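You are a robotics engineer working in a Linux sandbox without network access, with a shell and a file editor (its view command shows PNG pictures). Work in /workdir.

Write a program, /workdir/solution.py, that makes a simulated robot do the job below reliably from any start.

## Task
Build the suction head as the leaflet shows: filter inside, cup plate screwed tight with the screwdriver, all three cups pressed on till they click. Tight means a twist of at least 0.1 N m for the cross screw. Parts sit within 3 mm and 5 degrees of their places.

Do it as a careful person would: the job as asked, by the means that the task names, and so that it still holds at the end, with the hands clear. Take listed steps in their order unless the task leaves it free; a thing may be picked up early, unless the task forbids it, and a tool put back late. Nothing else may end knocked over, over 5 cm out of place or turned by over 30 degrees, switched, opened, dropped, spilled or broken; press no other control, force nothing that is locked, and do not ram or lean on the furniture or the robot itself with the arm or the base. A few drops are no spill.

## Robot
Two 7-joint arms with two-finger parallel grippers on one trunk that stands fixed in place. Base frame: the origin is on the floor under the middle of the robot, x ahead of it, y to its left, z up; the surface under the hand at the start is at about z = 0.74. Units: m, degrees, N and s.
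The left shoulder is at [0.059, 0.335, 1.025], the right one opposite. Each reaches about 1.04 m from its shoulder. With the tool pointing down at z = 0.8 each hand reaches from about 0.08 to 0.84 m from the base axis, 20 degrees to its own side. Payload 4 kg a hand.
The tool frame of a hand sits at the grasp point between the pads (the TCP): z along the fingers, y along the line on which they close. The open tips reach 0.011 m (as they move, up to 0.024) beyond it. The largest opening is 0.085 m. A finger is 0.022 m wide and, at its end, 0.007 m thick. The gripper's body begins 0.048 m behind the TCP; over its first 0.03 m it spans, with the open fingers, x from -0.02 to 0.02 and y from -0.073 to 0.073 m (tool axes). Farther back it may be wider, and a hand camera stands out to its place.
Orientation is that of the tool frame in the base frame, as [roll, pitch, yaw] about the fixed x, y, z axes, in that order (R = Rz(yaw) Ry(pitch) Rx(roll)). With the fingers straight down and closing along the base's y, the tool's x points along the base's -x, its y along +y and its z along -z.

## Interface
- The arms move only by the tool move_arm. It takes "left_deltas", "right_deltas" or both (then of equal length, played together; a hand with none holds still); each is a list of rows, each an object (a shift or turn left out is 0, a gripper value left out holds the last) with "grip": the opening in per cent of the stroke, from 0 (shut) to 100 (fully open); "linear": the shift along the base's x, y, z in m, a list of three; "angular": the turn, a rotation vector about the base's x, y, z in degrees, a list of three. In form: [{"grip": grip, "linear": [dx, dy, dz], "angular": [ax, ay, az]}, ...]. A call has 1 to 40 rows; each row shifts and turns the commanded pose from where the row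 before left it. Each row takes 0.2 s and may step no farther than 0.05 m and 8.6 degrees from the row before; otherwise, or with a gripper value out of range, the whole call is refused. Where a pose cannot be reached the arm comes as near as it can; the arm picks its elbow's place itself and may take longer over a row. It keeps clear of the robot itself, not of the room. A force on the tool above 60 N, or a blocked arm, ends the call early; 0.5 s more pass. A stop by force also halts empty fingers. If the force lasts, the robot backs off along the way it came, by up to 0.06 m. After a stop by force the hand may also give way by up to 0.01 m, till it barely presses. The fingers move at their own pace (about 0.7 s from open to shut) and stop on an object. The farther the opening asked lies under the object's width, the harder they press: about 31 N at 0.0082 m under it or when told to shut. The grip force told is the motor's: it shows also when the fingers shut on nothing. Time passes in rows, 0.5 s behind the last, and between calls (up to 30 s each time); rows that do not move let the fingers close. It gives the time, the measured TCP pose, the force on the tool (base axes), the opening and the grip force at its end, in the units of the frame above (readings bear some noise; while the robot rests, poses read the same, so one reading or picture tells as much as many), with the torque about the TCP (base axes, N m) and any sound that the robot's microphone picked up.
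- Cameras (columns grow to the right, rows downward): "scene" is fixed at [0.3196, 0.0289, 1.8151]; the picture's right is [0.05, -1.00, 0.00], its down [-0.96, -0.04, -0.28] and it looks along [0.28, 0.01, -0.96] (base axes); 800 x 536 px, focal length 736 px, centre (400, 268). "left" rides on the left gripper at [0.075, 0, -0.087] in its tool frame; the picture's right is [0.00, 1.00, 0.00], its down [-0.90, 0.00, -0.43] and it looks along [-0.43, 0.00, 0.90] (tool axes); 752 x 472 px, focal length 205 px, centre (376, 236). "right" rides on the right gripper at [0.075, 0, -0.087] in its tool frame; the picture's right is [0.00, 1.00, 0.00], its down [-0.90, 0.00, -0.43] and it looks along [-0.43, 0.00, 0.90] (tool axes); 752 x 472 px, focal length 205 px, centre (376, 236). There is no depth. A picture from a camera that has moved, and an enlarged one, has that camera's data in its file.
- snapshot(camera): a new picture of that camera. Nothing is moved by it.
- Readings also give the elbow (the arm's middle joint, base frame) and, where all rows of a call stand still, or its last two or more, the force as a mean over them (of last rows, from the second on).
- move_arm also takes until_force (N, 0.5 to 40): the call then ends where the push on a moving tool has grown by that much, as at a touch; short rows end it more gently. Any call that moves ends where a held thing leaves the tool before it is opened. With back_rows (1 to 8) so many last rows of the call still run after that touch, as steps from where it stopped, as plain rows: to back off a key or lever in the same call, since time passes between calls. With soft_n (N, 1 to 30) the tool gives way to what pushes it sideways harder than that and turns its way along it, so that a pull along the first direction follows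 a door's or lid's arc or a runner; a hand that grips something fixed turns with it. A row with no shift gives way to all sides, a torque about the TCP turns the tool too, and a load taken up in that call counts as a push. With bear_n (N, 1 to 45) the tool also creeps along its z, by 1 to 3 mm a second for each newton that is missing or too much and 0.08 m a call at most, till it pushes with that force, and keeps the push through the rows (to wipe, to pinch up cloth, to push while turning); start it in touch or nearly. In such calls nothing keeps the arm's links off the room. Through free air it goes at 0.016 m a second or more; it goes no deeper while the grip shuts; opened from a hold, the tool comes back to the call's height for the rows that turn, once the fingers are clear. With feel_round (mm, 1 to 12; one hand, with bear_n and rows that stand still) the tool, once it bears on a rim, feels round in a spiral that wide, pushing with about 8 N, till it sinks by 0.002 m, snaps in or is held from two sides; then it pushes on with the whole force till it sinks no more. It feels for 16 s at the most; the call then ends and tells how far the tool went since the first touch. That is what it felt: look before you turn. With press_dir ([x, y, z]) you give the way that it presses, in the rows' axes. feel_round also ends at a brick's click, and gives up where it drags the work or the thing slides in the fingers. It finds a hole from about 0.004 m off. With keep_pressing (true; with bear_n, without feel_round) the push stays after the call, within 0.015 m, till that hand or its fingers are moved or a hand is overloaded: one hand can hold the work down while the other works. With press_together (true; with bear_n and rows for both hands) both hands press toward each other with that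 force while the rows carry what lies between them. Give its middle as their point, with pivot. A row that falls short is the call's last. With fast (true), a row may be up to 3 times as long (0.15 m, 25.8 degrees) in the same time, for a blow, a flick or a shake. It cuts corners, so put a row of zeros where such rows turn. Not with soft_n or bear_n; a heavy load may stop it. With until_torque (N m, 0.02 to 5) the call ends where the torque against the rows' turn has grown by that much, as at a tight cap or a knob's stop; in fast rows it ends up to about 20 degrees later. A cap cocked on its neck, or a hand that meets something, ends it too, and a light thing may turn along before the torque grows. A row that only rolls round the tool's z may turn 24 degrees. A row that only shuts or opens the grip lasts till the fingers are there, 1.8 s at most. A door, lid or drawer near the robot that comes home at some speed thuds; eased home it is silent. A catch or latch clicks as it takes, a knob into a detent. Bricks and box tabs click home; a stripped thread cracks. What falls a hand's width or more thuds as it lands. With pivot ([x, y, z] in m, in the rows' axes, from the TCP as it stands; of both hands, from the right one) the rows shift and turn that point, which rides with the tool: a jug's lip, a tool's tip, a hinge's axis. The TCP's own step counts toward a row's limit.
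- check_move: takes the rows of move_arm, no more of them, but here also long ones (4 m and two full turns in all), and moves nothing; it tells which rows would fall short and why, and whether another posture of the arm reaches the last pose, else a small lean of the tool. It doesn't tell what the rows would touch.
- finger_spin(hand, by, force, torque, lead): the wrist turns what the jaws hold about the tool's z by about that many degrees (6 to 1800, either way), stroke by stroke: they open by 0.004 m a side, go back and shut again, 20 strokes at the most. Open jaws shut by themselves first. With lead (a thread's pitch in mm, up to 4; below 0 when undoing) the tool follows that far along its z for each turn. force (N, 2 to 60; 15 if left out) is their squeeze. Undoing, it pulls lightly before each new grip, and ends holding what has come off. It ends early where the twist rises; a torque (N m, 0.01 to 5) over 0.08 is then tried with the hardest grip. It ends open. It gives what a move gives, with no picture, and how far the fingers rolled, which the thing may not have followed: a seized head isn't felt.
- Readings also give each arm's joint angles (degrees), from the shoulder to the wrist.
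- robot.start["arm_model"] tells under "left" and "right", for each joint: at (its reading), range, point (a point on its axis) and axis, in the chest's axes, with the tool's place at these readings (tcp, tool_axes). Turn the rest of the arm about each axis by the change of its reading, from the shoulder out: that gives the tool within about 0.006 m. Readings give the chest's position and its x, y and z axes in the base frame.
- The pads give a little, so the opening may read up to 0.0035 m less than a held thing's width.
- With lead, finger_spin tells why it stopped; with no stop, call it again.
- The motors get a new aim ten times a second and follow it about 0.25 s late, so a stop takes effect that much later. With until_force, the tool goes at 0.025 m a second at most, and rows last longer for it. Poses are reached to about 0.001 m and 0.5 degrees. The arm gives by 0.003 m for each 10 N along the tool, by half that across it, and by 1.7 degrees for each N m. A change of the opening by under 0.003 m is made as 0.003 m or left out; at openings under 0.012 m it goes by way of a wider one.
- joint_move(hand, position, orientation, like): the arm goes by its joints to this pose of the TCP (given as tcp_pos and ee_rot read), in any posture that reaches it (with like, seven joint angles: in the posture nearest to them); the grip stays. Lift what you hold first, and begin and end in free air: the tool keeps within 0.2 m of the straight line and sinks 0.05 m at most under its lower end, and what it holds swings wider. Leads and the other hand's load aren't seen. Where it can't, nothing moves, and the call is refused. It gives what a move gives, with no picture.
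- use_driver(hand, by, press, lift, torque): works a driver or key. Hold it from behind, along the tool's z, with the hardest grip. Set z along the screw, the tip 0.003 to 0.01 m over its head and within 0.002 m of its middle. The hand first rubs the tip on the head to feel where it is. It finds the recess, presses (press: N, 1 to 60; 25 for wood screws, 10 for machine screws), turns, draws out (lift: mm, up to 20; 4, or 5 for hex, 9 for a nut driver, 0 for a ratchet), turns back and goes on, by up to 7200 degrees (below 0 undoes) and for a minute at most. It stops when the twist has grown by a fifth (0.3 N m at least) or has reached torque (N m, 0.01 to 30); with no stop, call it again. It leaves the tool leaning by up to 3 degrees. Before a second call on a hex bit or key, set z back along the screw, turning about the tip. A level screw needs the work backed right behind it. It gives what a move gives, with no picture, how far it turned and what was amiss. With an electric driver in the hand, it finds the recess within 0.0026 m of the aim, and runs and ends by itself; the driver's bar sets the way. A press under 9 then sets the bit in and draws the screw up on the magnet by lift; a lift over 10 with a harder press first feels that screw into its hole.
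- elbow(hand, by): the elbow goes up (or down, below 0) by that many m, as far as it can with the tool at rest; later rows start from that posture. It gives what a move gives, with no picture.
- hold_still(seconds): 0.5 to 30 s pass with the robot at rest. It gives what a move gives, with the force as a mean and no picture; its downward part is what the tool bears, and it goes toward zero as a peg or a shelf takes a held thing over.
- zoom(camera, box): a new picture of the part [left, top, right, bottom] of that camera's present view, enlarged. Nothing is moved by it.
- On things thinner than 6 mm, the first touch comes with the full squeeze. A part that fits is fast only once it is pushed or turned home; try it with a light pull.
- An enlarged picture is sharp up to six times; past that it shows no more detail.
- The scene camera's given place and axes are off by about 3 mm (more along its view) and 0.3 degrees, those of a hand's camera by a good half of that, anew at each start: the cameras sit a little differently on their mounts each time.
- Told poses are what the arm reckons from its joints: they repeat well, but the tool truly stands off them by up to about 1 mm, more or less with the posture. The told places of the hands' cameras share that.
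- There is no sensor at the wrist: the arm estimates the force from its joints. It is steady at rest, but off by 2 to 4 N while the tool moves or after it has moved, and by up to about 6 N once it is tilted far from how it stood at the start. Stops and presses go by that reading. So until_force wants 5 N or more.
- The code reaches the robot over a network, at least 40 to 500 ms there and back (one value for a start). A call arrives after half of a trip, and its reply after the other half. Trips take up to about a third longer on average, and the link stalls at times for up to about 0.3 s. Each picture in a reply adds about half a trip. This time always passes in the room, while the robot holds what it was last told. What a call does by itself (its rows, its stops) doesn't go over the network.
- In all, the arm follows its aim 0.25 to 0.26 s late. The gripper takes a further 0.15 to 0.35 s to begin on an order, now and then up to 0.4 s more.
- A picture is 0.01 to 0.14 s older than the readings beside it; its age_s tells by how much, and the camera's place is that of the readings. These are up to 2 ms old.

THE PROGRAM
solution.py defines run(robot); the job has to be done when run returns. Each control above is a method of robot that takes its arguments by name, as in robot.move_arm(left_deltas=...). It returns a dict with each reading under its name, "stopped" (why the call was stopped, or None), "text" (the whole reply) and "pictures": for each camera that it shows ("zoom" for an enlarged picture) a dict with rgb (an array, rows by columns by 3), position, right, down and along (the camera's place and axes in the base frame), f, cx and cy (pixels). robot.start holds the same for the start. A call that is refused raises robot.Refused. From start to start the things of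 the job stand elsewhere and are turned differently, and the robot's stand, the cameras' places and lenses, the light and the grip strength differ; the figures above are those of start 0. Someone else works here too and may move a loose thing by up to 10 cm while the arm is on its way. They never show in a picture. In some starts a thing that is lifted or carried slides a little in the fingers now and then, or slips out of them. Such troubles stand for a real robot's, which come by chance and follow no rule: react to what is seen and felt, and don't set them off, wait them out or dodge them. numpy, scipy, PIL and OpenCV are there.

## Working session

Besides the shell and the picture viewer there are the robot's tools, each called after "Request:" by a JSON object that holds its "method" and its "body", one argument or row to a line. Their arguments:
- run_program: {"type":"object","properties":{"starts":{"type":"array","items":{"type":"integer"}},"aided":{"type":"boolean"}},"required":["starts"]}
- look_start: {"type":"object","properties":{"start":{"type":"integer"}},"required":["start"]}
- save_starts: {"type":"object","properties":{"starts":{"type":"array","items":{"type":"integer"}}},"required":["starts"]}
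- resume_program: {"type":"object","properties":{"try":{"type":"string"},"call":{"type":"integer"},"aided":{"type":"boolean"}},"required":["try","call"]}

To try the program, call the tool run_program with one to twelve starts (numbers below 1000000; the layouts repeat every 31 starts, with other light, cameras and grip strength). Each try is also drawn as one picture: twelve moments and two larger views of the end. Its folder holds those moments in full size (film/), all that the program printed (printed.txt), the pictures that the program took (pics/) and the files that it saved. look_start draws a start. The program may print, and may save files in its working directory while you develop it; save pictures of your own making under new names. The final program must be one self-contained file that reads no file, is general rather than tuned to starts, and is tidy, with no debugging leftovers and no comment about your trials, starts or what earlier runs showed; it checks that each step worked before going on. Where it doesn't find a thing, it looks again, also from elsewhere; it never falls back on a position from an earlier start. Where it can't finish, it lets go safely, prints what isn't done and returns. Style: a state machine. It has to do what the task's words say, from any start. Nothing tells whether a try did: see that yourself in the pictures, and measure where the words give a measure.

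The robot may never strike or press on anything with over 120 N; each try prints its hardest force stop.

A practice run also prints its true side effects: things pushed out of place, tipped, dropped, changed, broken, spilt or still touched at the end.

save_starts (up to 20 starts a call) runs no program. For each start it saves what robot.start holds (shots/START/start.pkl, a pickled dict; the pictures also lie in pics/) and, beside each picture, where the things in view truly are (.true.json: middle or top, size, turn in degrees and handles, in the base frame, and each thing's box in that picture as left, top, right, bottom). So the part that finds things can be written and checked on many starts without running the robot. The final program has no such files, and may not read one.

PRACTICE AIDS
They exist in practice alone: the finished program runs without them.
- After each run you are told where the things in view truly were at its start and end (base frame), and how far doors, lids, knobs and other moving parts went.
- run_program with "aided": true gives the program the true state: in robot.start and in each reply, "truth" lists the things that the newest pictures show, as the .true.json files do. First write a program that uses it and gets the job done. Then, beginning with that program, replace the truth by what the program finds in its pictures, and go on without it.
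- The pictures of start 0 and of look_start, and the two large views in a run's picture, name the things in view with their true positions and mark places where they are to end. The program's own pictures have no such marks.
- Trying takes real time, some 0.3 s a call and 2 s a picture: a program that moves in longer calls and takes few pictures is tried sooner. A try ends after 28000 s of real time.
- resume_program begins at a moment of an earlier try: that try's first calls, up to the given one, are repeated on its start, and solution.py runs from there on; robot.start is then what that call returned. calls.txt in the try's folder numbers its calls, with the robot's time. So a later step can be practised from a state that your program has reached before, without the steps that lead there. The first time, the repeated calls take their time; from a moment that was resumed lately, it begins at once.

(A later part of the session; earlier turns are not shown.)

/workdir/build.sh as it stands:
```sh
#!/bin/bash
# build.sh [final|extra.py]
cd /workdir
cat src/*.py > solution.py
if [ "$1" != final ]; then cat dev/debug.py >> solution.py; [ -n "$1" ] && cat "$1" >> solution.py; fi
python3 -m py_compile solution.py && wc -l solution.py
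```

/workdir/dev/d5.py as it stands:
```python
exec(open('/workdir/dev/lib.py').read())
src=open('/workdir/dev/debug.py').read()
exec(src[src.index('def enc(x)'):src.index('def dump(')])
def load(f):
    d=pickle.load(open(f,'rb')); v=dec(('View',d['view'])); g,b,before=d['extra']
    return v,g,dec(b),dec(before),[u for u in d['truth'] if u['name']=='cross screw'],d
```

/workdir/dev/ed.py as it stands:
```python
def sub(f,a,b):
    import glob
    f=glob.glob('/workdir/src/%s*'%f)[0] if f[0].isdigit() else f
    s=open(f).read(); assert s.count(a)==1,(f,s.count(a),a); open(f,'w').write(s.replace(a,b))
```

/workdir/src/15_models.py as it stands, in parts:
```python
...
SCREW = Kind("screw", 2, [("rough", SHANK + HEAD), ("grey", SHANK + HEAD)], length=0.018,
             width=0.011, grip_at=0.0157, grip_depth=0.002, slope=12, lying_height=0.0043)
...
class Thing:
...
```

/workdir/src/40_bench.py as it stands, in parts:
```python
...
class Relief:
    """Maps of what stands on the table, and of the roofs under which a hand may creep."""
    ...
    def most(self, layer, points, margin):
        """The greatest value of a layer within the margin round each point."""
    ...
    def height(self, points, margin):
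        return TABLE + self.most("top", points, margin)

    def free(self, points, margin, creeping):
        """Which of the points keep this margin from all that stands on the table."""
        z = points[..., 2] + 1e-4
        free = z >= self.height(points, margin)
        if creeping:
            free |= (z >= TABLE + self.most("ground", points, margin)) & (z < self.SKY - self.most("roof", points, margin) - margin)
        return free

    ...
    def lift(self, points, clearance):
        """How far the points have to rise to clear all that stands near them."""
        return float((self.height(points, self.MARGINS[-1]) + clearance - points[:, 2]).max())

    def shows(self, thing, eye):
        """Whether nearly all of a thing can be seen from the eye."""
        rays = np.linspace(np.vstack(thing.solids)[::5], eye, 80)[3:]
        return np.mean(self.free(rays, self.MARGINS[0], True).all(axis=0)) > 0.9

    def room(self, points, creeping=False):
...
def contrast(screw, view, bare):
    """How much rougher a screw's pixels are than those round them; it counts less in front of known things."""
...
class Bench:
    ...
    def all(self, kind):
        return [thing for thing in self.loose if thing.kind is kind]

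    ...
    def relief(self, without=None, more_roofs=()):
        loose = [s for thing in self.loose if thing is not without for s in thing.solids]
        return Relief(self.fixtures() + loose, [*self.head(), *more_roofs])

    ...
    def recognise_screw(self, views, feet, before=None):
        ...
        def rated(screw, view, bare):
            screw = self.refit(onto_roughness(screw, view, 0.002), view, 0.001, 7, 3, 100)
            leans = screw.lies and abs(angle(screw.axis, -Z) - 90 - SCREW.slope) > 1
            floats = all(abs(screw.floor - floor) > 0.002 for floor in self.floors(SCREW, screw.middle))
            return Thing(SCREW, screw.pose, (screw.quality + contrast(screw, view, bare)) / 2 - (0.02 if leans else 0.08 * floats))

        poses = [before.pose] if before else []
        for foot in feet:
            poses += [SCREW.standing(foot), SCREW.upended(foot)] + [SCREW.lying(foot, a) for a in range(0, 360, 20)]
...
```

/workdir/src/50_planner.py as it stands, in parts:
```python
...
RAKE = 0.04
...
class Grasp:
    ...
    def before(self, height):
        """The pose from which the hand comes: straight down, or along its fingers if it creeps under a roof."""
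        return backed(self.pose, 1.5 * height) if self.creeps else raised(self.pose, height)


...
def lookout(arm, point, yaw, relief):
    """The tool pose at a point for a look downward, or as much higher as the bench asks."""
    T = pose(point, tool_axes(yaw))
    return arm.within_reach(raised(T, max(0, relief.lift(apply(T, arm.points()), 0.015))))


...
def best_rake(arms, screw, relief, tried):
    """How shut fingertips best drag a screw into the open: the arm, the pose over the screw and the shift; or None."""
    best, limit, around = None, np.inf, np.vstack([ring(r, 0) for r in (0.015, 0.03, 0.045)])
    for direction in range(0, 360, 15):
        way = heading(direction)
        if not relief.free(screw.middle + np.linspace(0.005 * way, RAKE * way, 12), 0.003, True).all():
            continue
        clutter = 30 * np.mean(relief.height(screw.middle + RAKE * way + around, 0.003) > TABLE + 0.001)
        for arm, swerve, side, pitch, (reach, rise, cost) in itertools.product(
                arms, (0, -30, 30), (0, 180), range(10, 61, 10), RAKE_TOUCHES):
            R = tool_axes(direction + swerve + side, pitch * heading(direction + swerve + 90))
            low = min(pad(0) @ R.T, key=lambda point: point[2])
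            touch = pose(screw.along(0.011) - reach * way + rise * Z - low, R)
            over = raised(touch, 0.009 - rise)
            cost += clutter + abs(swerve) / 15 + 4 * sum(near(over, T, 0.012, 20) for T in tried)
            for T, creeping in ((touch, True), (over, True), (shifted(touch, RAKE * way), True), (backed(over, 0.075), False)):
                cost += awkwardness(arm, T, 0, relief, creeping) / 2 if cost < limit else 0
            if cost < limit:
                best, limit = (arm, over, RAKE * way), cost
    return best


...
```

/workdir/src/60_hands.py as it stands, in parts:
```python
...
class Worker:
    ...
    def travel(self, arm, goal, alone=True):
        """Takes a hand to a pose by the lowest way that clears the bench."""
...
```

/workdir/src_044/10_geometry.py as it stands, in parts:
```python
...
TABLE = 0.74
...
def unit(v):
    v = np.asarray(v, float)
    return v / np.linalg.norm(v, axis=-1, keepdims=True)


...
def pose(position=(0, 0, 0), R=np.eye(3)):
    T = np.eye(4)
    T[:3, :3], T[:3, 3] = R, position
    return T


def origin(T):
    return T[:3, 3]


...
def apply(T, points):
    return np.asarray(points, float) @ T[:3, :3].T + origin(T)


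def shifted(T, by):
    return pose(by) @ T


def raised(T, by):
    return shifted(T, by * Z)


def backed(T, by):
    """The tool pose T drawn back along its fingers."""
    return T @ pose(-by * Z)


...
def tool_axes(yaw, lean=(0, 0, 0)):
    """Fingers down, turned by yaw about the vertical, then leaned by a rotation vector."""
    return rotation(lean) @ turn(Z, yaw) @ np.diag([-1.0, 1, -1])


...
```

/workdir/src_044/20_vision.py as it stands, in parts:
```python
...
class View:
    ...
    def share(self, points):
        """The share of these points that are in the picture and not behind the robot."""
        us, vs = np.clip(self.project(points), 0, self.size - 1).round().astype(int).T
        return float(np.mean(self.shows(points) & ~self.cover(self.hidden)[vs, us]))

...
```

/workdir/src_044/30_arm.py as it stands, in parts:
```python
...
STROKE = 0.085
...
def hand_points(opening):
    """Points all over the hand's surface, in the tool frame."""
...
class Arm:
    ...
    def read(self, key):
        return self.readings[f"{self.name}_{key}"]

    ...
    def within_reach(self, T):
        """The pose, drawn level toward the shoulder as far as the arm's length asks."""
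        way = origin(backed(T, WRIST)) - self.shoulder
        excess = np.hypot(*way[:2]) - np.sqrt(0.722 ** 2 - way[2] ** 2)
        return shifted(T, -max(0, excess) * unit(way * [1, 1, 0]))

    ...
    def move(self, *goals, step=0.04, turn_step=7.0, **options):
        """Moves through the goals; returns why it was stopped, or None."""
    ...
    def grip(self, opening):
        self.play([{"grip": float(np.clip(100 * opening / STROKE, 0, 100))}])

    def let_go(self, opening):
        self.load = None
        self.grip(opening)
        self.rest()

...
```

```bash
cd /workdir; cat src/60_hands*
```

```text
# ----------------------------------------------------------- finding and handling

STROKE_TURN = 270

# From the housing's top: where the left hand looks from (x, y, z, yaw), and the spots that are searched for screws.
LOOKOUTS = ((0.0, 0.12, 0.02, 270), (-0.09, 0.09, 0.02, 30), (0.0, 0.1, 0.14, 170), (-0.15, 0.2, 0.14, 30))
TILES = sorted(box((-0.33, -0.11, 0.11, 0.3), (-0.45, -0.2, 0.08, 0.36), [-HOUSING_TOP]), key=np.linalg.norm)


class Worker:
    """The skills that the job's steps are made of: to find, take, carry, set in and put down."""

    def __init__(self, robot):
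        readings = dict(robot.start)
        self.left, self.right = self.arms = [Arm(robot, name, readings) for name in ("left", "right")]
        self.scene = Camera(robot, "scene")
        self.bench, self.upset, self.tried, self.homes = None, False, [], {}

    def other(self, arm):
        return self.right if arm is self.left else self.left

    # Getting about

    def travel(self, arm, goal, alone=True):
        """Takes a hand to a pose by the lowest way that clears the bench."""
        if near(arm.pose, goal, 0.003, 2):
            return
        if alone:
            self.park(self.other(arm))
        if arm.parked and arm.parking:
            arm.go(*arm.retreat[arm.parking - 1::-1])
        relief, points = self.bench.relief(), arm.points()
        aside = pose([0.45, 0.15 * arm.side, 0.9], tool_axes(120 * arm.side))
        routes = [[], [aside]] if arm.load else [[], arm.retreat[:1], [aside]]
        for by_way_of, least in itertools.product(routes, (0.03, 0.07, 0.12, 0.18)):
            way = flight(arm, [*by_way_of, goal], relief, least)
            cruise = arm.path(way, 0.012, 4)[len(arm.path(way[:1], 0.012, 4)) - 1:]
            if all(relief.room(apply(raised(T, -0.012), points)) == 0.012 for T in cruise) and arm.can_follow(way + [goal]):
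                return arm.go(*way, goal, step=0.015 if arm.load else 0.045)
        raise Setback(f"the {arm.name} hand has no clear way")

    def hover(self, arm, point, yaw):
        self.travel(arm, lookout(arm, point, yaw, self.bench.relief()))

    def lift_off(self, arm, height):
        """Lifts a hand; if it or its load is under the head's overhang, it is drawn out first."""
        relief = self.bench.relief()
        for steps in range(10):
            roofed = relief.roofed(apply(arm.pose, arm.points()), 0.006)
            if not len(roofed):
                break
            outward = unit((roofed.mean(axis=0) - origin(self.bench.housing)) * [1, 1, 0])
            arm.go(shifted(arm.pose, 0.012 * outward) if steps else backed(arm.pose, 0.02), step=0.006)
        arm.lift(height, step=0.008)

    def park(self, *arms):
        for arm in arms or self.arms:
            if not arm.parked:
                self.travel(arm, arm.retreat[0], alone=False)
            if not arm.parked:
                arm.go(*arm.retreat[:arm.parking + 1])

    # Finding

    def overview(self, point=None, radius=None):
        return self.scene.look(point, radius, hidden=self.left.solids + self.right.solids)

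    def scan(self, look, passed_over):
        """Notes the loose things that one camera shows; look(point, radius) takes its pictures.

        After a setback a thing may have fallen any way, so what is newly seen is inspected.
        """
        bench, whole, new = self.bench, look(), []
        for kind, guesses in bench.coloured_spots(whole, passed_over):
            known = [t for t in bench.all(kind) if any(apart(t.middle, foot) < 0.008 for foot, _ in guesses)]
            if known:
                bench.note(known[0])
            elif not passed_over or bench.unseen(kind):
                middle = np.mean([foot for foot, _ in guesses], axis=0) + 0.02 * Z
                thing = bench.recognise(kind, look(middle, kind.radius + 0.03), guesses, 0.007)
                if all(apart(thing.middle, other.middle) > 0.008 for other in bench.all(kind)):
                    new.append(thing)
                bench.note(thing)
        examined = [screw.middle for screw in bench.all(SCREW)] + bench.misses
        for tile in apply(bench.housing, TILES):
            if bench.unseen(SCREW) and angle(tile - whole.position, -Z) < 55:
                for feet in bench.small_marks(look(tile, 0.16))[:4]:
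                    if bench.unseen(SCREW) and all(apart(foot, p) > 0.012 for foot in feet for p in examined):
                        screw = bench.recognise(SCREW, look(feet[0], 0.03), [(foot, None) for foot in feet], 0.003)
                        if all(apart(screw.middle, p) > 0.007 for p in examined):
                            new.append(screw)
                            bench.note(screw)
                        examined.append(screw.middle)
        for thing in sorted(new, key=lambda thing: -thing.quality):
            likely = thing.quality > (0.3 if thing.kind is SCREW else 0.0)
            if self.upset and likely and (thing in bench.loose or bench.unseen(thing.kind)):
                self.inspect(thing)

    def sees(self, arm, thing):
        return self.bench.relief(thing).shows(thing, origin(arm.pose @ arm.camera.place))

    def vantages(self, arm, thing):
        """Tool poses over a thing, or else beside it, turned step by step, from which the hand's camera sees it."""
        over, relief, others = thing.middle + 0.08 * Z, self.bench.relief(), self.bench.relief(thing)
        yaws = arm.posture(pose(over, tool_axes(0)))[3] + np.arange(-120, 121, 20)
        for beside in (0, 0.05, 0.09):
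            poses = [lookout(arm, over - beside * heading(yaw), yaw, relief) for yaw in yaws]
            good = [T for T in poses if others.shows(thing, origin(T @ arm.camera.place))]
            if len(good) > 3:
                break
        return good or poses

    def inspect(self, thing):
        """Looks at a thing from three sides, and notes it as it truly sits."""
        arm = min(self.arms, key=lambda arm: apart(arm.shoulder, thing.middle))
        arm.grip(STROKE)
        poses, views = self.vantages(arm, thing), []
        for i in sorted({0, len(poses) // 2, len(poses) - 1}):
            with suppress(Setback):
                self.travel(arm, poses[i])
                views.append(arm.look(thing.middle, 1.4 * thing.kind.radius + 0.018))
        leaning = self.bench.recognise_leaning(thing, views) if len(views) > 1 else thing
        if leaning.quality > Bench.LEAST_QUALITY[thing.kind]:
            self.bench.forget(thing)
            self.bench.note(leaning)

    def survey(self):
        """Finds the loose things with the scene camera and, while some are missing, with the hands' cameras."""
        self.park()
        self.scan(self.overview, [])
        for (x, y, z, yaw), arm in itertools.product(LOOKOUTS, self.arms):
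            if any(self.bench.unseen(kind) for kind in KINDS):
                self.hover(arm, origin(self.bench.housing) + [x, y * arm.side, z], yaw * arm.side)
                self.scan(arm.look, list(self.bench.loose))
        self.upset = False

    def find(self, kind):
        self.survey()
        if not self.bench.all(kind):
            self.bench.misses = []
            raise Setback(f"no {kind.name} is to be seen")
        return self.bench.all(kind)

    def look_again(self, arm, thing):
        """A close look at a thing under the hand, from another side if it is hidden; returns it as it now lies."""
        kind = thing.kind
        if not self.sees(arm, thing):
            self.travel(arm, min(self.vantages(arm, thing), key=lambda T: difference(arm.pose, T)[1]))
        hint = bearing(thing.pose[:3, 0] if kind is CUP_PLATE else thing.axis)
        floors = [floor for floor in self.bench.floors(kind, thing.middle) if abs(floor - thing.floor) < 0.02]
        guesses = [(np.append(thing.middle[:2], floor), hint) for floor in floors or [thing.floor]]
        self.bench.forget(thing)
        seen = self.bench.recognise(kind, arm.look(thing.middle, kind.radius + 0.012), guesses, 0.004, thing)
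        if apart(seen.middle, thing.middle) < 0.005 and angle(seen.axis, thing.axis) < 25:
            seen.quality = max(seen.quality, (2 * seen.quality + thing.quality) / 3)
        if not self.bench.note(seen):
            self.bench.misses.append(thing.middle)
            raise Setback(f"the {kind.name} is not where it was")
        return seen

    def confirm(self, kind, seats):
        """Looks which of these seats hold their part, and records those; returns whether the kind is complete."""
        if seats:
            self.hover(self.left, apply(self.bench.housing, 0.08 * Z if kind is SCREW else [-0.05, 0, 0.13]), 180)
        self.bench.mounted = [thing for thing in self.bench.mounted if thing.kind is not kind]
        for seat in seats:
            view = self.left.look(apply(seat, kind.length / 2 * Z), kind.radius + 0.025)
            seen, quality = fit([view], SEATED_LOOKS[kind], seat, (0.002, 0.002, 0), rounds=5)
            if quality > Bench.LEAST_QUALITY[kind] and apart(origin(seen), origin(seat)) < 0.003:
                self.bench.mounted.append(Thing(kind, seat))
        return not self.bench.free_seats(kind)

    # Taking

    def plan(self, thing, goals, arms, for_good=True, limit=np.inf, more=()):
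        """The best grasp that brings a thing to one of the goals: for good, or just to another place."""
        return best_grasp(arms, thing, grasps_on(thing, for_good), goals, self.bench.relief(thing, more), self.tried, limit)

    def take(self, thing, plan):
        """Takes a thing by the grasp that plan(thing) gives; returns the arm, or None if there is no grasp."""
        for looks in range(4):
            grasp = plan(thing)
            if not grasp:
                return None
            arm = grasp.arm
            if looks and hovers(arm, grasp):
                break
            try:
                if abs(arm.opening - grasp.opening) > 0.002:
                    arm.grip(grasp.opening)
                self.travel(arm, arm.within_reach(grasp.before(HOVER)))
            except Setback:
                self.tried.append(grasp.pose)
                raise
            if looks == 0 or looks < 3 and self.sees(arm, thing):
                thing = self.look_again(arm, thing)
        self.tried.append(grasp.pose)
        self.close_on(thing, grasp)
        self.homes.setdefault(thing.kind, thing.pose)
        self.lift_off(arm, 0.02)
        return arm

    def close_on(self, thing, grasp):
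        arm, kind = grasp.arm, thing.kind
        if abs(arm.opening - grasp.opening) > 0.002:
            arm.grip(grasp.opening)
        arm.go_exactly(grasp.before(HOVER - 0.005))
        self.bench.forget(thing)
        arm.move(grasp.pose, step=0.004, until_force=10)
        if origin(arm.pose)[2] > origin(grasp.pose)[2] + 0.004:
            raise Setback(f"the fingers met something on their way to the {kind.name}")
        rise = 0.0
        if kind is SCREW and thing.lies:
            arm.lower(0.004, 5, 0.001)
            rise = origin(arm.pose)[2] + 0.001 - origin(grasp.pose)[2]
            arm.lift(0.001)
        arm.go_exactly(raised(grasp.pose, rise))
        hold = hold_of(raised(arm.pose, -rise), thing)
        arm.grip(0)
        least, most = (0.003, 0.021) if kind is SCREW else (0.55 * grasp.span, grasp.span + 0.003)
        if not least < arm.opening < most:
            arm.grip(grasp.opening)
            raise Setback(f"the fingers did not close on the {kind.name}")
        arm.load = Thing(kind, shifted(hold, -apply(hold, kind.grip_at * Z)[1] * Y))

    def check_load(self, arm):
        """Measures how the load sits in the fingers; returns the picture."""
        kind = arm.load.kind
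        view = arm.look(arm.held.along(0.3 * kind.length), kind.radius + 0.02)
        pivot = pose(arm.load.along(kind.grip_at))
        squeeze = np.diag([1, min(1, arm.opening / kind.width) if kind is SUCTION_CUP else 1, 1, 1])
        looks = [(name, moved(squeeze @ inverse(pivot) @ arm.load.pose, solids))
                 for name, solids in HELD_LOOKS.get(kind, kind.looks)]
        shift = np.array((0.0015, 0.0007, 0.0002) if kind is SCREW else (0.002, 0.0007, 0.0015))
        T, quality = max((fit([view], looks, arm.pose @ pivot, k * shift, k * np.array((1, 3, 2.5)), arm.pose[:3, :3], rounds=5)
                          for k in (0.5, 1, 1.5)), key=lambda result: result[1])
        arm.load = Thing(kind, inverse(arm.pose) @ T @ inverse(pivot) @ arm.load.pose, quality)
        if quality < 0.33:
            raise Setback(f"the {kind.name} sits askew in the fingers")
        return view

    # Giving up the load

    def choose_goal(self, arm, goals):
        _, goal = best_goal(arm, arm.load.pose, max(arm.opening, arm.load.kind.width) + 0.006, goals, self.bench.relief())
        if goal is None:
            raise Setback(f"the {arm.load.kind.name} cannot be brought to its place as it is held")
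        return goal

    def bring(self, arm, goal, height, marks=None):
        """Carries the load to this height over the goal; returns the goal as the marks round it show it there."""
        self.travel(arm, raised(goal @ inverse(arm.load.pose), height))
        view = self.check_load(arm)
        if not marks:
            return goal
        sight = unit(origin(goal) - view.position)
        seen, quality = fit([view], marks, goal, (0.002 * sight[2] ** 2, 0.002, 0), frame=axes(Z, sight),
                            hidden=arm.held.solids, rounds=5)
        return seen if quality > 0.35 else goal

    def set_in(self, arm, goal, depth, slack, offsets):
        """Lowers the load into a seat of this depth till it is within the slack of the goal, trying each offset."""
        for offset in offsets:
            seat = shifted(goal, offset) @ inverse(arm.load.pose)
            arm.go_exactly(raised(seat, depth + 0.003))
            arm.lower(depth + 0.006)
            if origin(arm.pose)[2] < origin(seat)[2] + slack:
                return
            arm.lift(origin(seat)[2] + depth + 0.003 - origin(arm.pose)[2], step=0.004)
        raise Setback(f"the {arm.load.kind.name} does not go in")

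    def release(self, arm, play=0.008):
        """Opens the fingers a little and lifts them off."""
        arm.let_go(max(arm.opening, arm.load.kind.width) + play)
        arm.lift(HOVER, step=0.01)

    def put_down(self, arm, goals):
        goal = self.choose_goal(arm, goals)
        self.travel(arm, raised(goal @ inverse(arm.load.pose), 0.02))
        arm.lower(0.033)
        self.release(arm)
        self.bench.misses = []

    def at_home(self, thing):
        """Whether this is the screwdriver, lying where it was found."""
        if thing.kind is not DRIVER:
            return False
        home = Thing(DRIVER, self.homes.get(DRIVER, thing.pose))
        return apart(thing.middle, home.middle) < 0.03 and angle(thing.axis, home.axis) < 12

    def resting_places(self, kind, side):
        """Goals at which to leave a thing; for the screwdriver, where it was found or on bare table just beside."""
        if kind is not DRIVER:
            return spare_places(kind, self.bench.relief(), side)
        home, relief = raised(self.homes[DRIVER], 0.003), self.bench.relief(*self.bench.all(DRIVER))
        line = apply(home, np.linspace(0 * Z, DRIVER.length * Z, 30))
        return [(shifted(home, offset), 300 * np.linalg.norm(offset)) for offset in probing(0.007, 3)
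                if not offset.any() or relief.height(line + offset, 0.012).max() < TABLE + 0.001]

    def rake(self, screw):
        """Drags a screw out of a tight place with the shut fingertips; returns whether there was a way to."""
        stroke = best_rake(self.arms, screw, self.bench.relief(screw), self.tried)
        if stroke:
            arm, over, shift = stroke
            self.tried.append(over)
            arm.grip(0)
            self.travel(arm, backed(over, 0.075))
            arm.go_exactly(backed(over, 0.06))
            self.bench.forget(screw)
            self.upset = True
            arm.move(over, step=0.004, until_force=10)
            arm.lower(0.018, 5, 0.001)
            arm.move(shifted(arm.pose, shift), step=0.004, until_force=20)
            self.lift_off(arm, 0.02)
        return bool(stroke)

    def move_aside(self, thing, side):
        """Moves a thing to a place where it can be taken well; returns whether it could."""
        places = self.resting_places(thing.kind, side)
        if thing.kind is SCREW and thing.floor < TABLE + 0.02:
            limit = 12 if abs(angle(thing.axis, -Z) - 90 - SCREW.slope) < 5 or not thing.lies else 0
            if not self.plan(thing, places, self.arms, False, limit) and self.rake(thing):
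                return True
        arm = self.take(thing, lambda seen: self.plan(seen, places, self.arms, for_good=False))
        if arm:
            self.put_down(arm, places)
        return bool(arm)

    def fetch(self, kind, goals, arms=None):
        """Takes a thing so that it can go to one of the goals, moving awkward ones or their neighbours first."""
        arms = arms or self.arms
        side = min(arms, key=lambda arm: apart(arm.shoulder, origin(goals[0][0]))).side
        for limit in (9, 14, 19, np.inf):
            things = self.find(kind)
            plans = [(grasp.cost, i) for i, thing in enumerate(things) if (grasp := self.plan(thing, goals, arms, limit=limit))]
            if plans:
                arm = self.take(things[min(plans)[1]], lambda seen: self.plan(seen, goals, arms, limit=limit + 3))
                if arm:
                    return arm
                continue
            neighbours = [t for t in self.bench.loose if t.kind is not kind
                          and any(apart(t.middle, thing.middle) < t.kind.radius + 0.06 for thing in things)]
            any(self.move_aside(thing, side) for thing in things + neighbours if not self.at_home(thing))
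        for thing in self.bench.all(kind):
            self.bench.forget(thing)
            self.bench.misses.append(thing.middle)
        raise Setback(f"there is no way to take the {kind.name}")

    def hand_over(self, giver, hold, width):
        """The other hand takes the screwdriver, to hold it in this way where it is so wide."""
        taker = self.other(giver)
        taker.grip(width + 0.025)
        self.travel(taker, backed(giver.held.pose @ inverse(hold), 0.08), alone=False)
        view = taker.look(giver.held.middle, 0.1)
        to_middle = pose(0.11 * Z)
        looks = [(name, moved(inverse(to_middle), solids)) for name, solids in HELD_LOOKS[DRIVER]]
        starts = [giver.pose @ pose([x, 0, z]) @ giver.load.pose @ to_middle for x, z, _ in probing(0.006, 2)]
        seen, quality = best_fit(starts, lambda T: fit([view], looks, T, (0.0015, 0.0015, 0.001), (1.3, 1.3, 0),
                                                       T[:3, :3], giver.solids[:6], rounds=5), 0.42)
        if quality < 0.3:
            raise Setback("the screwdriver does not show where it should be held")
        grasp = seen @ inverse(to_middle) @ inverse(hold)
        taker.go_exactly(backed(grasp, 0.06))
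        taker.move(grasp, step=0.004, until_force=8)
        if not near(taker.pose, grasp, 0.004, 3):
            taker.go(backed(taker.pose, 0.08))
            raise Setback("the fingers met the screwdriver too early")
        taker.grip(0)
        if not 0.75 * width < taker.opening < 1.3 * width:
            taker.grip(width + 0.025)
            taker.go(backed(taker.pose, 0.08))
            raise Setback("the fingers did not close on the screwdriver")
        taker.load = Thing(DRIVER, hold)
        giver.let_go(giver.opening + 0.025)
        giver.go(backed(giver.pose, 0.09), step=0.02)

    # Cups

    def push_home(self, arm, seat):
        """Presses on a loose cup with the shut fingers."""
        arm.grip(0)
        rim = apply(raised(seat, LOOSE_CUP - CUP_SEAT), SUCTION_CUP.length * Z)
        touches = [backed(pose(rim, tool_axes(yaw) @ turn(Y, pitch)), fingertip(0))
                   for pitch in (0, -10, 10, -20, 20) for yaw in range(0, 360, 15)]
        touch = min(touches, key=lambda T: arm.strain(T) + angle(T[:3, 2], -Z) / 5 + difference(arm.pose, T)[1] / 90)
        self.travel(arm, raised(touch, 0.005))
        arm.lower(0.025)
        arm.press(origin(touch)[2] - 0.02)
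        arm.lift(HOVER)

    def straighten(self, arm, seat, grasp):
        """Sets a cup upright, as it has some play on its nipple; returns whether it stands straight."""
        for _ in range(5):
            arm.grip(SUCTION_CUP.width + 0.013)
            self.travel(arm, raised(grasp, HOVER))
            view = arm.look(apply(seat, 0.02 * Z), 0.04)
            seen, quality = fit([view], SUCTION_CUP.looks, seat, (0.0003, 0.0003, 0.0005), (4, 4, 0), rounds=5)
            if quality < 0.35 or angle(seen[:3, 2], Z) < 2.3:
                return quality >= 0.35
            lean = SUCTION_CUP.grip_at * seen[:3, 2] * [1, 1, 0]
            arm.go_exactly(shifted(grasp, lean + 0.025 * Z))
            arm.lower(0.025, 10, 0.004)
            arm.grip(0)
            arm.go(shifted(arm.pose, -lean - 0.0015 * unit(lean)), step=0.002)
        arm.grip(SUCTION_CUP.width + 0.013)
        return False

    # Driving

    def driver_axes(self, arm, head):
        """How to hold the screwdriver at a stroke's start: upright, or leaning as far as the arm's length asks."""
        boss = apply(self.bench.housing, (BOSS_TOP + 0.015) * Z)
        toward = np.cross(Z, unit((arm.shoulder - head) * [1, 1, 0]))
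        yaw = arm.posture(pose(head + 0.16 * Z, tool_axes(0)))[3] + STROKE_TURN / 2 + 5
        R = tool_axes(yaw) @ arm.load.pose[:3, :3]
        for lean in range(12):
            leaning = swing(R[:, 2], turn(toward, lean) @ Z) @ R
            poses = [pose(boss, leaning)] + [pose(head, leaning @ turn(Z, -a)) for a in range(0, STROKE_TURN + 1, 45)]
            if all(arm.posture(T @ inverse(arm.load.pose))[0] < 0.725 for T in poses):
                break
        return leaning

    def find_bit(self, arm, R):
        """Measures where the bit is: by a touch on the plate's boss, and in a picture with the boss behind it."""
        boss = apply(self.bench.housing, BOSS_TOP * Z)
        self.travel(arm, pose(boss + 0.012 * Z, R) @ inverse(arm.load.pose))
        for _ in range(3):
            if not arm.lower(0.025, 5, 0.001):
                raise Setback("the bit does not touch the plate")
            excess = origin(arm.held.pose)[2] - boss[2]
            arm.load = Thing(DRIVER, arm.load.pose @ pose(-excess * Z))
            if abs(excess) < 0.0006:
                break
        arm.lift(0.01)
        view = arm.look(origin(arm.held.pose), 0.03)
        starts = [arm.pose @ pose(slide * X) @ arm.load.pose @ pose(R=turn(Z, spin))
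                  for slide in (0, -0.004, 0.004, -0.008, 0.008, -0.012, 0.012) for spin in (0, 45)]
        seen, quality = best_fit(starts, lambda T: fit([view], [("dark", WINGS)], T, (0.002, 0.0015, 0), (0, 0, 20),
                                                       arm.pose[:3, :3], moved(T, BLADE)), 0.65)
        if quality < 0.4:
            raise Setback("the bit does not show where it should be")
        tip = apply(inverse(arm.pose), origin(seen))
        arm.load = Thing(DRIVER, pose(tip, swing(arm.load.axis, arm.load.along(0.165) - tip) @ arm.load.pose[:3, :3]))

    def set_bit(self, arm, head, R):
        """Lowers the bit into the recess of the screw head at this point."""
        arm.go(*[pose(head + height * Z, R) @ inverse(arm.load.pose) for height in (0.022, 0.005)], step=0.012)
        arm.rest()
        miss = (head - origin(arm.held.pose)) * [1, 1, 0]
        if np.linalg.norm(miss) > 0.0005:
            arm.go(shifted(arm.pose, miss - 0.001 * Z))
        arm.lower(0.016, 5, 0.001)

    def find_head(self, arm, seat):
        """The top of the screw that stands in this seat, as the driving hand sees it, or None."""
        top = apply(seat, SCREW.length * Z)
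        self.find_bit(arm, self.driver_axes(arm, top))
        self.travel(arm, pose(top + 0.035 * Z, self.driver_axes(arm, top)) @ inverse(arm.load.pose))
        seen, quality = fit([arm.look(top, 0.03)], SEATED_LOOKS[SCREW], seat, (0.002, 0.002, 0),
                            hidden=arm.held.solids, rounds=5)
        return apply(seen, SCREW.length * Z) if quality > 0.48 else None

    def drive(self, arm, head):
        """Drives the screw whose head stood at this point, stroke by stroke, till it is down and the twist rises."""
        def left_to_go():
            return origin(arm.held.pose)[2] - (head[2] - RECESS - SCREW_TRAVEL)

        least = SCREW_TRAVEL
        for _ in range(14):
            self.find_bit(arm, self.driver_axes(arm, head))
            R = self.driver_axes(arm, head)
            self.set_bit(arm, head, R)
            risen = arm.twist(head, R[:, 2], STROKE_TURN, 8.2 if min(least, left_to_go()) > 0.0016 else 3.0)
            least = min(least, left_to_go())
            tight = risen and left_to_go() < 0.0012 and arm.twist(head, R[:, 2], 24, 2.0)
            arm.lift(0.03, step=0.006)
            if tight:
                return
        raise Setback("the screw does not get tight")
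```

```bash
cd /workdir; cat src/70_job*
```

```text
# ---------------------------------------------------------------------- the job

WORK_AREA = box(np.linspace(0.35, 0.85, 9), np.linspace(-0.25, 0.4, 9), [TABLE])
HANDOVER = pose([0.42, -0.06, 0.805], axes([0, 1, 1], Z))
HANDLE_HOLD = inverse(pose(0.155 * Z, axes(-Z, Y)))


class Job(Worker):
    """The state machine. Each state returns the next one; after a Setback it is entered anew by way of recover."""
    PATIENCE = 24

    def __init__(self, robot):
        super().__init__(robot)
        self.interrupted, self.felt_home = None, {CUP_PLATE: [], SUCTION_CUP: []}
        self.head, self.tight = None, 0
        self.blade_hold = None

    def run(self):
        state, visits = self.get_ready, Counter()
        while state:
            visits[state] += 1
            if visits[state] > self.PATIENCE:
                state = self.give_up
            try:
                following = state()
            except Setback as setback:
                print(f"{state.__name__}: {setback}")
                if state != self.recover:
                    self.interrupted, visits[self.recover] = state, 0
                following = self.recover
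            state = following

    def get_ready(self):
        for arm in self.arms:
            arm.unwind()
            arm.calibrate()
            arm.lift(0.09, step=0.045)
            for arm.parking, station in enumerate(arm.retreat):
                arm.go(station)
                view = self.scene.look(hidden=arm.solids)
                if view.share(WORK_AREA[view.shows(WORK_AREA)]) > 0.95:
                    break
        return self.find_fixtures

    def find_fixtures(self):
        if self.bench:
            self.park()
        self.scene.balance(self.scene.look(np.array([0.5, 0.05, TABLE]), 0.15))
        view = self.scene.look()
        leaflet, housing = find_leaflet(view), find_housing(self.scene.look(origin(find_housing(view)), 0.06))
        self.bench, places = Bench(housing, leaflet), [housing]
        for yaw in (60, 240):
            self.hover(self.left, origin(places[-1]) + 0.07 * Z, yaw)
            places.append(find_housing(self.left.look(origin(places[-1]), 0.07)))
        if not near(places[1], places[2], 0.004, 3):
            raise Setback("the two close looks at the housing do not agree")
        error = np.mean([origin(T) for T in places[1:]], axis=0) - origin(housing)
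        yaw = np.mean([bearing(T[:3, 0]) for T in places[1:]])
        self.scene.error = self.scene.error + error
        self.bench = Bench(pose(origin(housing) + error, turn(Z, yaw)), shifted(leaflet, error))
        return self.insert_filter

    def insert_filter(self):
        seats = self.bench.seats(AIR_FILTER)
        if self.confirm(AIR_FILTER, seats):
            return self.clear_round_housing
        goals = spun(seats)
        arm = self.fetch(AIR_FILTER, goals)
        goal = self.bring(arm, self.choose_goal(arm, goals), 0.045, [("red", moved(pose(FILTER_DEPTH * Z), SEAL))])
        self.set_in(arm, goal, FILTER_DEPTH, 0.004, probing(0.0015, 2))
        self.release(arm)
        return self.insert_filter

    def clear_round_housing(self):
        """Moves away the screws and cups that the growing head would overhang."""
        self.survey()
        bench = self.bench
        head = moved(bench.housing, CUP_PLATE.solids) + [s for seat in bench.seats(SUCTION_CUP) for s in moved(seat, CUP)]
        for thing in bench.all(SCREW) + bench.all(SUCTION_CUP):
            places = self.resting_places(thing.kind, 1)
            if apart(thing.middle, origin(bench.housing)) < 0.16:
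                now, later = (self.plan(thing, places, self.arms, False, more=more) for more in ((), head))
                if now and (not later or later.cost > now.cost + 2.5) and self.move_aside(thing, 1):
                    return self.clear_round_housing
        return self.seat_plate

    def seat_plate(self):
        if self.confirm(CUP_PLATE, self.felt_home[CUP_PLATE]):
            return self.stand_screw
        goal = self.bench.housing
        arm = self.fetch(CUP_PLATE, [(goal, 0)])
        self.bring(arm, goal, 0.035)
        self.set_in(arm, goal, 0.014, 0.0035, probing(0.0012, 2))
        self.felt_home[CUP_PLATE] = [goal]
        self.bench.mounted.append(Thing(CUP_PLATE, goal))
        self.release(arm)
        return self.seat_plate

    def stand_screw(self):
        seats = [raised(seat, -SCREW_TRAVEL * (i < self.tight)) for i, seat in enumerate(self.bench.seats(SCREW))]
        if self.confirm(SCREW, seats):
            return self.take_driver
        goals = spun([raised(seat, 0.002) for seat in self.bench.free_seats(SCREW)])
        arm = self.fetch(SCREW, goals)
        if abs(arm.opening - SCREW.width) > 0.002:
            raise Setback("the screw is not held by its head")
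        goal = self.bring(arm, self.choose_goal(arm, goals), 0.016, [("dark", [ring(0.0034, PLATE_TOP - 0.0025)])])
        self.set_in(arm, goal, PLATE_TOP - 0.002, 0.003, probing(0.0012, 2))
        self.release(arm, 0.005)
        return self.stand_screw

    def take_driver(self):
        """The right hand lifts the screwdriver by its blade, and the left takes its handle from behind."""
        giver = self.fetch(DRIVER, [(HANDOVER, 0)], [self.right])
        self.blade_hold = giver.load.pose
        self.travel(giver, HANDOVER @ inverse(giver.load.pose))
        self.hand_over(giver, HANDLE_HOLD, 0.031)
        return self.tighten

    def tighten(self):
        if not self.left.load:
            return self.take_driver
        if self.head is None:
            self.head = self.find_head(self.left, self.bench.seats(SCREW)[self.tight])
        if self.head is None:
            return self.return_driver
        self.drive(self.left, self.head)
        self.head, self.tight = None, self.tight + 1
        return self.tighten if self.tight < SCREW.count else self.return_driver

    def return_driver(self):
        if self.left.load:
            self.travel(self.left, HANDOVER @ inverse(self.left.load.pose))
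            self.hand_over(self.left, self.blade_hold, DRIVER.width)
            self.put_down(self.right, self.resting_places(DRIVER, self.right.side))
        if self.at_home(self.find(DRIVER)[0]):
            return self.press_cup if self.tight == SCREW.count else self.stand_screw
        goals = self.resting_places(DRIVER, self.right.side)
        self.put_down(self.fetch(DRIVER, goals), goals)
        return self.return_driver

    def press_cup(self):
        if self.confirm(SUCTION_CUP, self.felt_home[SUCTION_CUP]):
            self.park()
            print("The suction head is built.")
            return None
        goals = spun(self.bench.free_seats(SUCTION_CUP))
        arm = self.fetch(SUCTION_CUP, goals)
        seat = self.choose_goal(arm, goals)
        nipple = moved(pose(-NIPPLES[0] - CUP_SEAT * Z), BRASS[1:2]) + lathe((-0.005, 0.0078), (0.0005, 0.0078))
        goal = self.bring(arm, seat, 0.032, [("brass", nipple)])
        grasp, clicks = goal @ inverse(arm.load.pose), arm.clicks
        self.set_in(arm, goal, 0.01, 0.012, [np.zeros(3)])
        arm.press(origin(grasp)[2] - 0.004)
        if arm.clicks == clicks and origin(arm.pose)[2] > origin(grasp)[2] + 0.005:
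            raise Setback("the cup does not go onto the nipple")
        self.release(arm, 0.012)
        if arm.clicks == clicks:
            self.push_home(arm, goal)
        if arm.clicks == clicks:
            raise Setback("the cup does not click")
        self.bench.mounted.append(Thing(SUCTION_CUP, seat))
        self.felt_home[SUCTION_CUP] = [cup.pose for cup in self.bench.built_in(SUCTION_CUP)]
        if not self.straighten(arm, goal, grasp):
            print("A cup may not stand quite straight.")
        return self.press_cup

    def recover(self):
        """Lifts the hands clear and frees them; only a screwdriver in working hold is kept."""
        self.upset = True
        for arm in sorted((arm for arm in self.arms if self.bench and not arm.parked), key=lambda arm: bool(arm.load)):
            headroom = origin(arm.retreat[0])[2] - origin(arm.pose)[2]
            if headroom > 0.01:
                self.lift_off(arm, HOVER if not arm.load else 0.03)
            if arm.flipped or not arm.load and not arm.can_follow([raised(arm.pose, 0.01), arm.retreat[0]]):
                arm.move(arm.within_reach(raised(arm.pose, max(0.01, headroom))))
                arm.unwind()
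            if arm.load and not (arm.load.kind is DRIVER and near(arm.load.pose, HANDLE_HOLD, 0.05, 30)):
                self.put_down(arm, self.resting_places(arm.load.kind, arm.side))
        return self.interrupted

    def give_up(self):
        """Leaves the hands empty and clear, and tells what is not done."""
        if DRIVER in self.homes:
            with suppress(Setback):
                self.return_driver()
        for arm in self.arms:
            with suppress(Setback):
                if arm.load:
                    arm.lower(arm.held.floor - TABLE + 0.005, step=0.005)
                    self.release(arm)
        if self.bench:
            with suppress(Setback):
                self.park()
        for kind in (AIR_FILTER, CUP_PLATE, SCREW, SUCTION_CUP):
            missing = len(self.bench.free_seats(kind)) if self.bench else kind.count
            if missing:
                print(f"Not done: {missing} x {kind.name} not in place.")
        if self.tight < SCREW.count:
            print(f"Not done: {SCREW.count - self.tight} x screw not tight.")


def run(robot):
    Job(robot).run()
```

```bash
cd /workdir; cp -r src src_046; cat > /tmp/e1.py <<'EOF'
exec(open('/workdir/dev/ed.py').read())
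sub('50', '''    """The tool pose at a point for a look downward, or as much higher as the bench asks."""
    T = pose(point, tool_axes(yaw))
    return arm.within_reach(raised(T, max(0, relief.lift(apply(T, arm.points()), 0.015))))
''', '''    """The tool pose at a point for a look downward, or as much higher as the fingers need to shut freely."""
    T, points = pose(point, tool_axes(yaw)), np.vstack([hand_points(opening) for opening in (0, 0.04, STROKE)])
    return arm.within_reach(raised(T, max(0, relief.lift(apply(T, points), 0.015))))
''')
sub('50', '''        clutter = 30 * np.mean(relief.height(screw.middle + RAKE * way + around, 0.003) > TABLE + 0.001)
''', '''        clutter = 30 * np.mean(relief.height(screw.middle + RAKE * way + around, 0.003) > TABLE + 0.001)
        drop = max(0, screw.floor - TABLE - relief.most("ground", screw.middle + (RAKE - 0.008) * way, 0.006))
''')
sub('50', '''            over = raised(touch, 0.009 - rise)
''', '''            over, end = raised(touch, 0.009 - rise), shifted(touch, RAKE * way - (rise + drop) * Z)
''')
sub('50', '''((touch, True), (over, True), (shifted(touch, RAKE * way), True), (backed(over, 0.075), False))''',
 '''((touch, True), (over, True), (end, True), (backed(over, 0.075), False))''')
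sub('60', '''            arm.grip(0)
            self.travel(arm, backed(over, 0.075))''', '''            arm.let_go(0)
            self.travel(arm, backed(over, 0.075))''')
sub('60', '''arm.move(shifted(arm.pose, shift), step=0.004, until_force=20)''', '''arm.move(shifted(arm.pose, shift), step=0.003, bear_n=7, press_dir=[0, 0, -1])''')
sub('60', '''        arm.grip(0)
        rim = apply(''', '''        arm.let_go(0)
        rim = apply(''')
sub('40', '''    def shows(self, thing, eye):
        """Whether nearly all of a thing can be seen from the eye."""
        rays = np.linspace(np.vstack(thing.solids)[::5], eye, 80)[3:]
        return np.mean(self.free(rays, self.MARGINS[0], True).all(axis=0)) > 0.9
''', '''    def share(self, thing, eye):
        """The share of a thing that can be seen from the eye."""
        points = np.vstack(thing.solids)[::5]
        rays = points + np.arange(0.006, 0.15, 0.002)[:, None, None] * unit(eye - points)
        return float(np.mean(self.free(rays, self.MARGINS[0], True).all(axis=0)))
''')
sub('60', '''self.bench.relief(thing).shows(thing, origin(arm.pose @ arm.camera.place))''', '''self.bench.relief(thing).share(thing, origin(arm.pose @ arm.camera.place)) > 0.9''')
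sub('60', '''others.shows(thing, origin(T @ arm.camera.place))]''', '''others.share(thing, origin(T @ arm.camera.place)) > 0.9]''')
sub('40', '''            return Thing(SCREW, screw.pose, (screw.quality + contrast(screw, view, bare)) / 2 - (0.02 if leans else 0.08 * floats))

        poses = [before.pose] if before else []
''', '''            shown = min(view.share(np.vstack(screw.solids)), head.share(screw, view.position), 0.5)
            quality = shown * (screw.quality + contrast(screw, view, bare))
            return Thing(SCREW, screw.pose, quality - (0.02 if leans else 0.08 * floats))

        head, poses = Relief([], self.head()), [before.pose] if before else []
''')
EOF
python3 /tmp/e1.py; grep -n "shows\|\.share" src/*.py dev/debug.py dev/hard.py dev/inject.py; cat dev/hard.py
```

```text
src/15_models.py:103:# What shows of a thing in the fingers, and of a part in its seat.
src/20_vision.py:67:    def shows(self, points, margin=3):
src/20_vision.py:74:        return float(np.mean(self.shows(points) & ~self.cover(self.hidden)[vs, us]))
src/20_vision.py:119:            uv, free = self.project(p) + 0.1 * outward[k], self.shows(p)
src/20_vision.py:143:        """A new picture: the whole view, or enlarged so that it shows this radius round the point."""
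src/40_bench.py:242:        return best if view.share(np.vstack(best.solids)) > 0.6 else Thing(kind, best.pose, 0.0)
src/40_bench.py:255:            shown = min(view.share(np.vstack(screw.solids)), head.share(screw, view.position), 0.5)
src/60_hands.py:70:        """Notes the loose things that one camera shows; look(point, radius) takes its pictures.
src/60_hands.py:101:        return self.bench.relief(thing).share(thing, origin(arm.pose @ arm.camera.place)) > 0.9
src/60_hands.py:109:            good = [T for T in poses if others.share(thing, origin(T @ arm.camera.place)) > 0.9]
src/70_job.py:42:                if view.share(WORK_AREA[view.shows(WORK_AREA)]) > 0.95:

# ---- test harness: leaves the screws close to the housing, then seats the plate
import random
MOST_CALLS = 900
def insert_filter(self):
    self.bench.mounted.append(Thing(AIR_FILTER, self.bench.seats(AIR_FILTER)[0]))
    if not self.confirm(AIR_FILTER, self.bench.seats(AIR_FILTER)): return _insert(self)
    return self.clear_round_housing
_insert = Job.insert_filter
def clear_round_housing(self):
    self.survey(); rnd = random.Random(); h = origin(self.bench.housing)
    done = DBG.setdefault('placed', [])
    for screw in self.bench.all(SCREW):
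        if len(done) == 2 or any(apart(screw.middle, p) < 0.03 for p in done): continue
        while True:
            az = rnd.choice((1, -1)) * rnd.uniform(55, 170)
            if all(abs(wrap(az - bearing(p - h))) > 60 for p in done): break
        p = h + rnd.uniform(0.057, 0.076) * heading(az); p[2] = TABLE + 0.008
        goals = [(SCREW.lying(p + z * Z, a), 400 * z + rnd.random()) for z in (0.003, 0.01, 0.02, 0.03) for a in range(0, 360, 15)]
        goals += [(SCREW.standing(p + z * Z, a), 400 * z + 5) for z in (0.003, 0.01, 0.02) for a in range(0, 360, 15)]
        goals.sort(key=lambda g: g[1])
        arm = self.take(screw, lambda seen: self.plan(seen, goals, self.arms, for_good=False))
        if arm:
            goal = self.choose_goal(arm, goals)
            self.travel(arm, raised(goal @ inverse(arm.load.pose), 0.01)); arm.lower(0.01); self.release(arm); done.append(p)
    if len(done) < 2 and DBG.setdefault('tries', 0) < 2:
        DBG['tries'] += 1; return self.clear_round_housing
    self.park(); self.scene.look()
    say('!! PLACED', [((np.array(u['centre']) - h).round(3).tolist(), u['tilt'], u['yaw']) for u in DBG['truth'] if u['name'] == 'cross screw'])
    return self.seat_plate
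Job.clear_round_housing = clear_round_housing
_seat = Job.seat_plate
def seat_plate(self):
    r = _seat(self)
    if r == self.stand_screw:
        for s in self.bench.all(SCREW): self.bench.forget(s)
        self.upset = True
    return r
Job.seat_plate = seat_plate
def take_driver(self): say('!! BOTH STAND')
Job.take_driver = take_driver
```

```bash
cd /workdir; export OMP_NUM_THREADS=1 OPENBLAS_NUM_THREADS=1; ./build.sh dev/hard.py; head -50 dev/d25.py; cat dev/d32.py
```

```text
2294 solution.py
"""lean benchmark"""
exec(open('/workdir/dev/d5.py').read())
cv2.setNumThreads(1)
if sys.argv[1]!='-': exec(open(sys.argv[1]).read())
L='/workdir/dev/lean_list.pkl'
if not os.path.exists(L):
    groups=[]
    for run in sorted(glob.glob('/workdir/runs/0[34]*')):
        last=None
        for f in sorted(glob.glob(run+'/dbg/*lean_screw.pkl'),key=lambda f:int(os.path.basename(f).split('_')[0])):
            d=pickle.load(open(f,'rb'))
            if not d['extra']: continue
            lv=dec(d['extra'][0])
            if last is None or not np.array_equal(last,lv.pose):
                tr=[u for u in d['truth'] if u['name']=='cross screw']; u=min(tr,key=lambda u:apart(u['centre'],lv.middle),default=None); t=dec(d['extra'][2])
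                groups.append(dict(fs=[],u=u,dist=apart(u['centre'],lv.middle) if u else 9,run=run,q=t.quality,e=u and np.linalg.norm(t.middle-u['centre']),tilt=angle(t.axis,Z)))
            last=lv.pose; groups[-1]['fs'].append(f)
    out=[]
    for g in groups:
        if g['dist']<0.014 and sum(o['run']==g['run'] and o['dist']<0.014 and apart(o['u']['centre'],g['u']['centre'])<0.01 for o in out)<2: out.append(g)
    neg=sorted([g for g in groups if g['dist']>0.04],key=lambda g:-g['q'])[:20]
    pickle.dump(out+neg,open(L,'wb'))
G=pickle.load(open(L,"rb")); G=G[:int(os.environ.get("N",999))]
def one(g):
    ds=[pickle.load(open(f,'rb')) for f in g['fs']]; views=[dec(('View',d['view'])) for d in ds]
    lv,b=dec(ds[0]['extra'][0]),dec(ds[0]['extra'][1]); t0=time.process_time()
    t=b.recognise_leaning(lv,views)
    return t.pose,t.quality,time.process_time()-t0
from multiprocessing import Pool
with Pool(2) as p: R=p.map(one,G,1)
pickle.dump(R,open('/workdir/dev/lean_%s.pkl'%sys.argv[2],'wb'))
n=m=0
for g,(T,q,cpu) in zip(G,R):
    t=Thing(SCREW,T)
    if g['dist']<0.014:
        e=np.linalg.norm(t.middle-g['u']['centre']); ok=e<0.004 and abs(angle(t.axis,Z)-g['u']['tilt'])<20; n+=ok; m+=g['e']<0.004 and abs(g['tilt']-g['u']['tilt'])<20
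        print(g['fs'][0][14:-15],'tilt',g['u']['tilt'],'old q%.2f e%.0f t%.0f'%(g['q'],g['e']*1000,g['tilt']),'new q%.2f e%.0f t%.0f'%(q,e*1000,angle(t.axis,Z)),'%.0fs'%cpu,'' if ok else 'BAD')
print('ok',n,'old',m,'neg',np.sort([q for g,(T,q,c) in zip(G,R) if g['dist']>0.03]).round(2))
"""feasibility of taking a screw near the housing"""
exec(open('/workdir/dev/lib.py').read())
cv2.setNumThreads(1)
def fake(name):
    a=Arm.__new__(Arm); a.name=name; a.side=1 if name=='left' else -1; a.shoulder=np.array([0.059,0.335*a.side,1.025]); a.load=None
    a.readings={name+'_tcp_pos':[0.28,0.55*a.side,0.95],name+'_ee_rot':[180,0,180+90*a.side],name+'_opening':0.085}
    return a
arms=[fake('left'),fake('right')]
HS=[(.6,.09),(.65,.14),(.6,.04),(.65,.09),(.6,.19),(.6,.14),(.6,-.01),(.65,.04)]
def case(i):
    rnd=np.random.default_rng(i); h=np.array([*HS[i%8],0.815]); b=Bench(pose(h),pose([h[0]+0.27,h[1],TABLE]))
    b.mounted=[Thing(CUP_PLATE,b.housing)]
    g=Relief(b.fixtures(),[])
    while True:
        p=rnd.uniform(-0.085,0.085,2); on=np.abs(p).max()<0.06
        if np.hypot(*p)<0.045: continue
        s=Thing(SCREW,SCREW.lying(np.array([*(h[:2]+p),TABLE+0.008*on]),rnd.uniform(0,360)))
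        if g.free(np.vstack(s.solids)+0.0005*Z,0.0004,False).all(): return b,s,p,on
def one(i):
    b,s,p,on=case(i); b.loose=[s]; t0=time.process_time()
    g=best_rake(arms,s,b.relief(s),[])
    return i,p,on,g and (0,bearing(g[2])),time.process_time()-t0,bearing(s.axis)
if __name__=='__main__':
    from multiprocessing import Pool
    with Pool(2) as pl: R=pl.map(one,range(int(sys.argv[1])),2)
    for on in (True,False):
        A=[r for r in R if r[2]==on]; print('on plate' if on else 'beside',len(A),'feasible',sum(bool(r[3]) for r in A),'cost<25',sum(bool(r[3]) and r[3][0]<25 for r in A),'cpu',np.mean([r[4] for r in A]).round(1))
    im=np.full((900,900,3),255,np.uint8); px=lambda p:(np.array(p)[...,:2]*[5000,-5000]+450).astype(np.int32)
    for so in BASE_PLATE+BOLTS+POST+HOUSING+INLET+TRIANGLE: cv2.polylines(im,[cv2.convexHull(px(so))],True,(150,150,150),1)
    for i,p,on,g,t,a in R:
        c=(0,0,255) if not g else (0,160,0) if g[0]<20 else (0,160,255)
        cv2.line(im,px(p-0.005*heading(a)[:2]).tolist(),px(p+0.005*heading(a)[:2]).tolist(),c,2); cv2.circle(im,px(p+0.005*heading(a)[:2]).tolist(),5,c,-1)
        if g: cv2.arrowedLine(im,px(p).tolist(),px(p+0.008*heading(g[1])[:2]).tolist(),(255,0,0),1)
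    cv2.imwrite('/workdir/v/a.png',im)
```

```bash
cd /workdir; export OMP_NUM_THREADS=1 OPENBLAS_NUM_THREADS=1; ls -t dev/lean_*.pkl | head; timeout 500 python3 dev/d25.py - shown | tail -12; python3 dev/d32.py 40
```

```text
dev/lean_s1.pkl
dev/lean_list.pkl
043_start47/dbg/046 tilt 78 old q0.53 e1 t78 new q0.63 e1 t78 5s 
043_start62/dbg/041 tilt 78 old q0.58 e1 t78 new q0.66 e1 t78 5s 
043_start62/dbg/049 tilt 78 old q0.58 e1 t78 new q0.64 e1 t78 5s 
043_start62/dbg/064 tilt 78 old q0.58 e1 t78 new q0.63 e1 t78 5s 
043_start62/dbg/094 tilt 78 old q0.52 e1 t78 new q0.61 e1 t78 5s 
043_start62/dbg/103 tilt 78 old q0.52 e1 t78 new q0.61 e1 t78 5s 
043_start62/dbg/110 tilt 78 old q0.56 e1 t78 new q0.63 e1 t78 5s 
043_start62/dbg/117 tilt 78 old q0.58 e1 t78 new q0.62 e1 t78 5s 
043_start62/dbg/198 tilt 78 old q0.56 e1 t78 new q0.62 e1 t78 5s 
043_start62/dbg/205 tilt 78 old q0.59 e1 t78 new q0.64 e1 t78 5s 
043_start67/dbg/067 tilt 78 old q0.60 e1 t78 new q0.64 e1 t78 5s 
ok 84 old 74 neg [0.05 0.11 0.18 0.2  0.23 0.24 0.24 0.24 0.24 0.25 0.25 0.25 0.25 0.25 0.25 0.26 0.3  0.63 0.63 0.64]
on plate 18 feasible 4 cost<25 4 cpu 2.5
beside 22 feasible 21 cost<25 21 cpu 1.8
```

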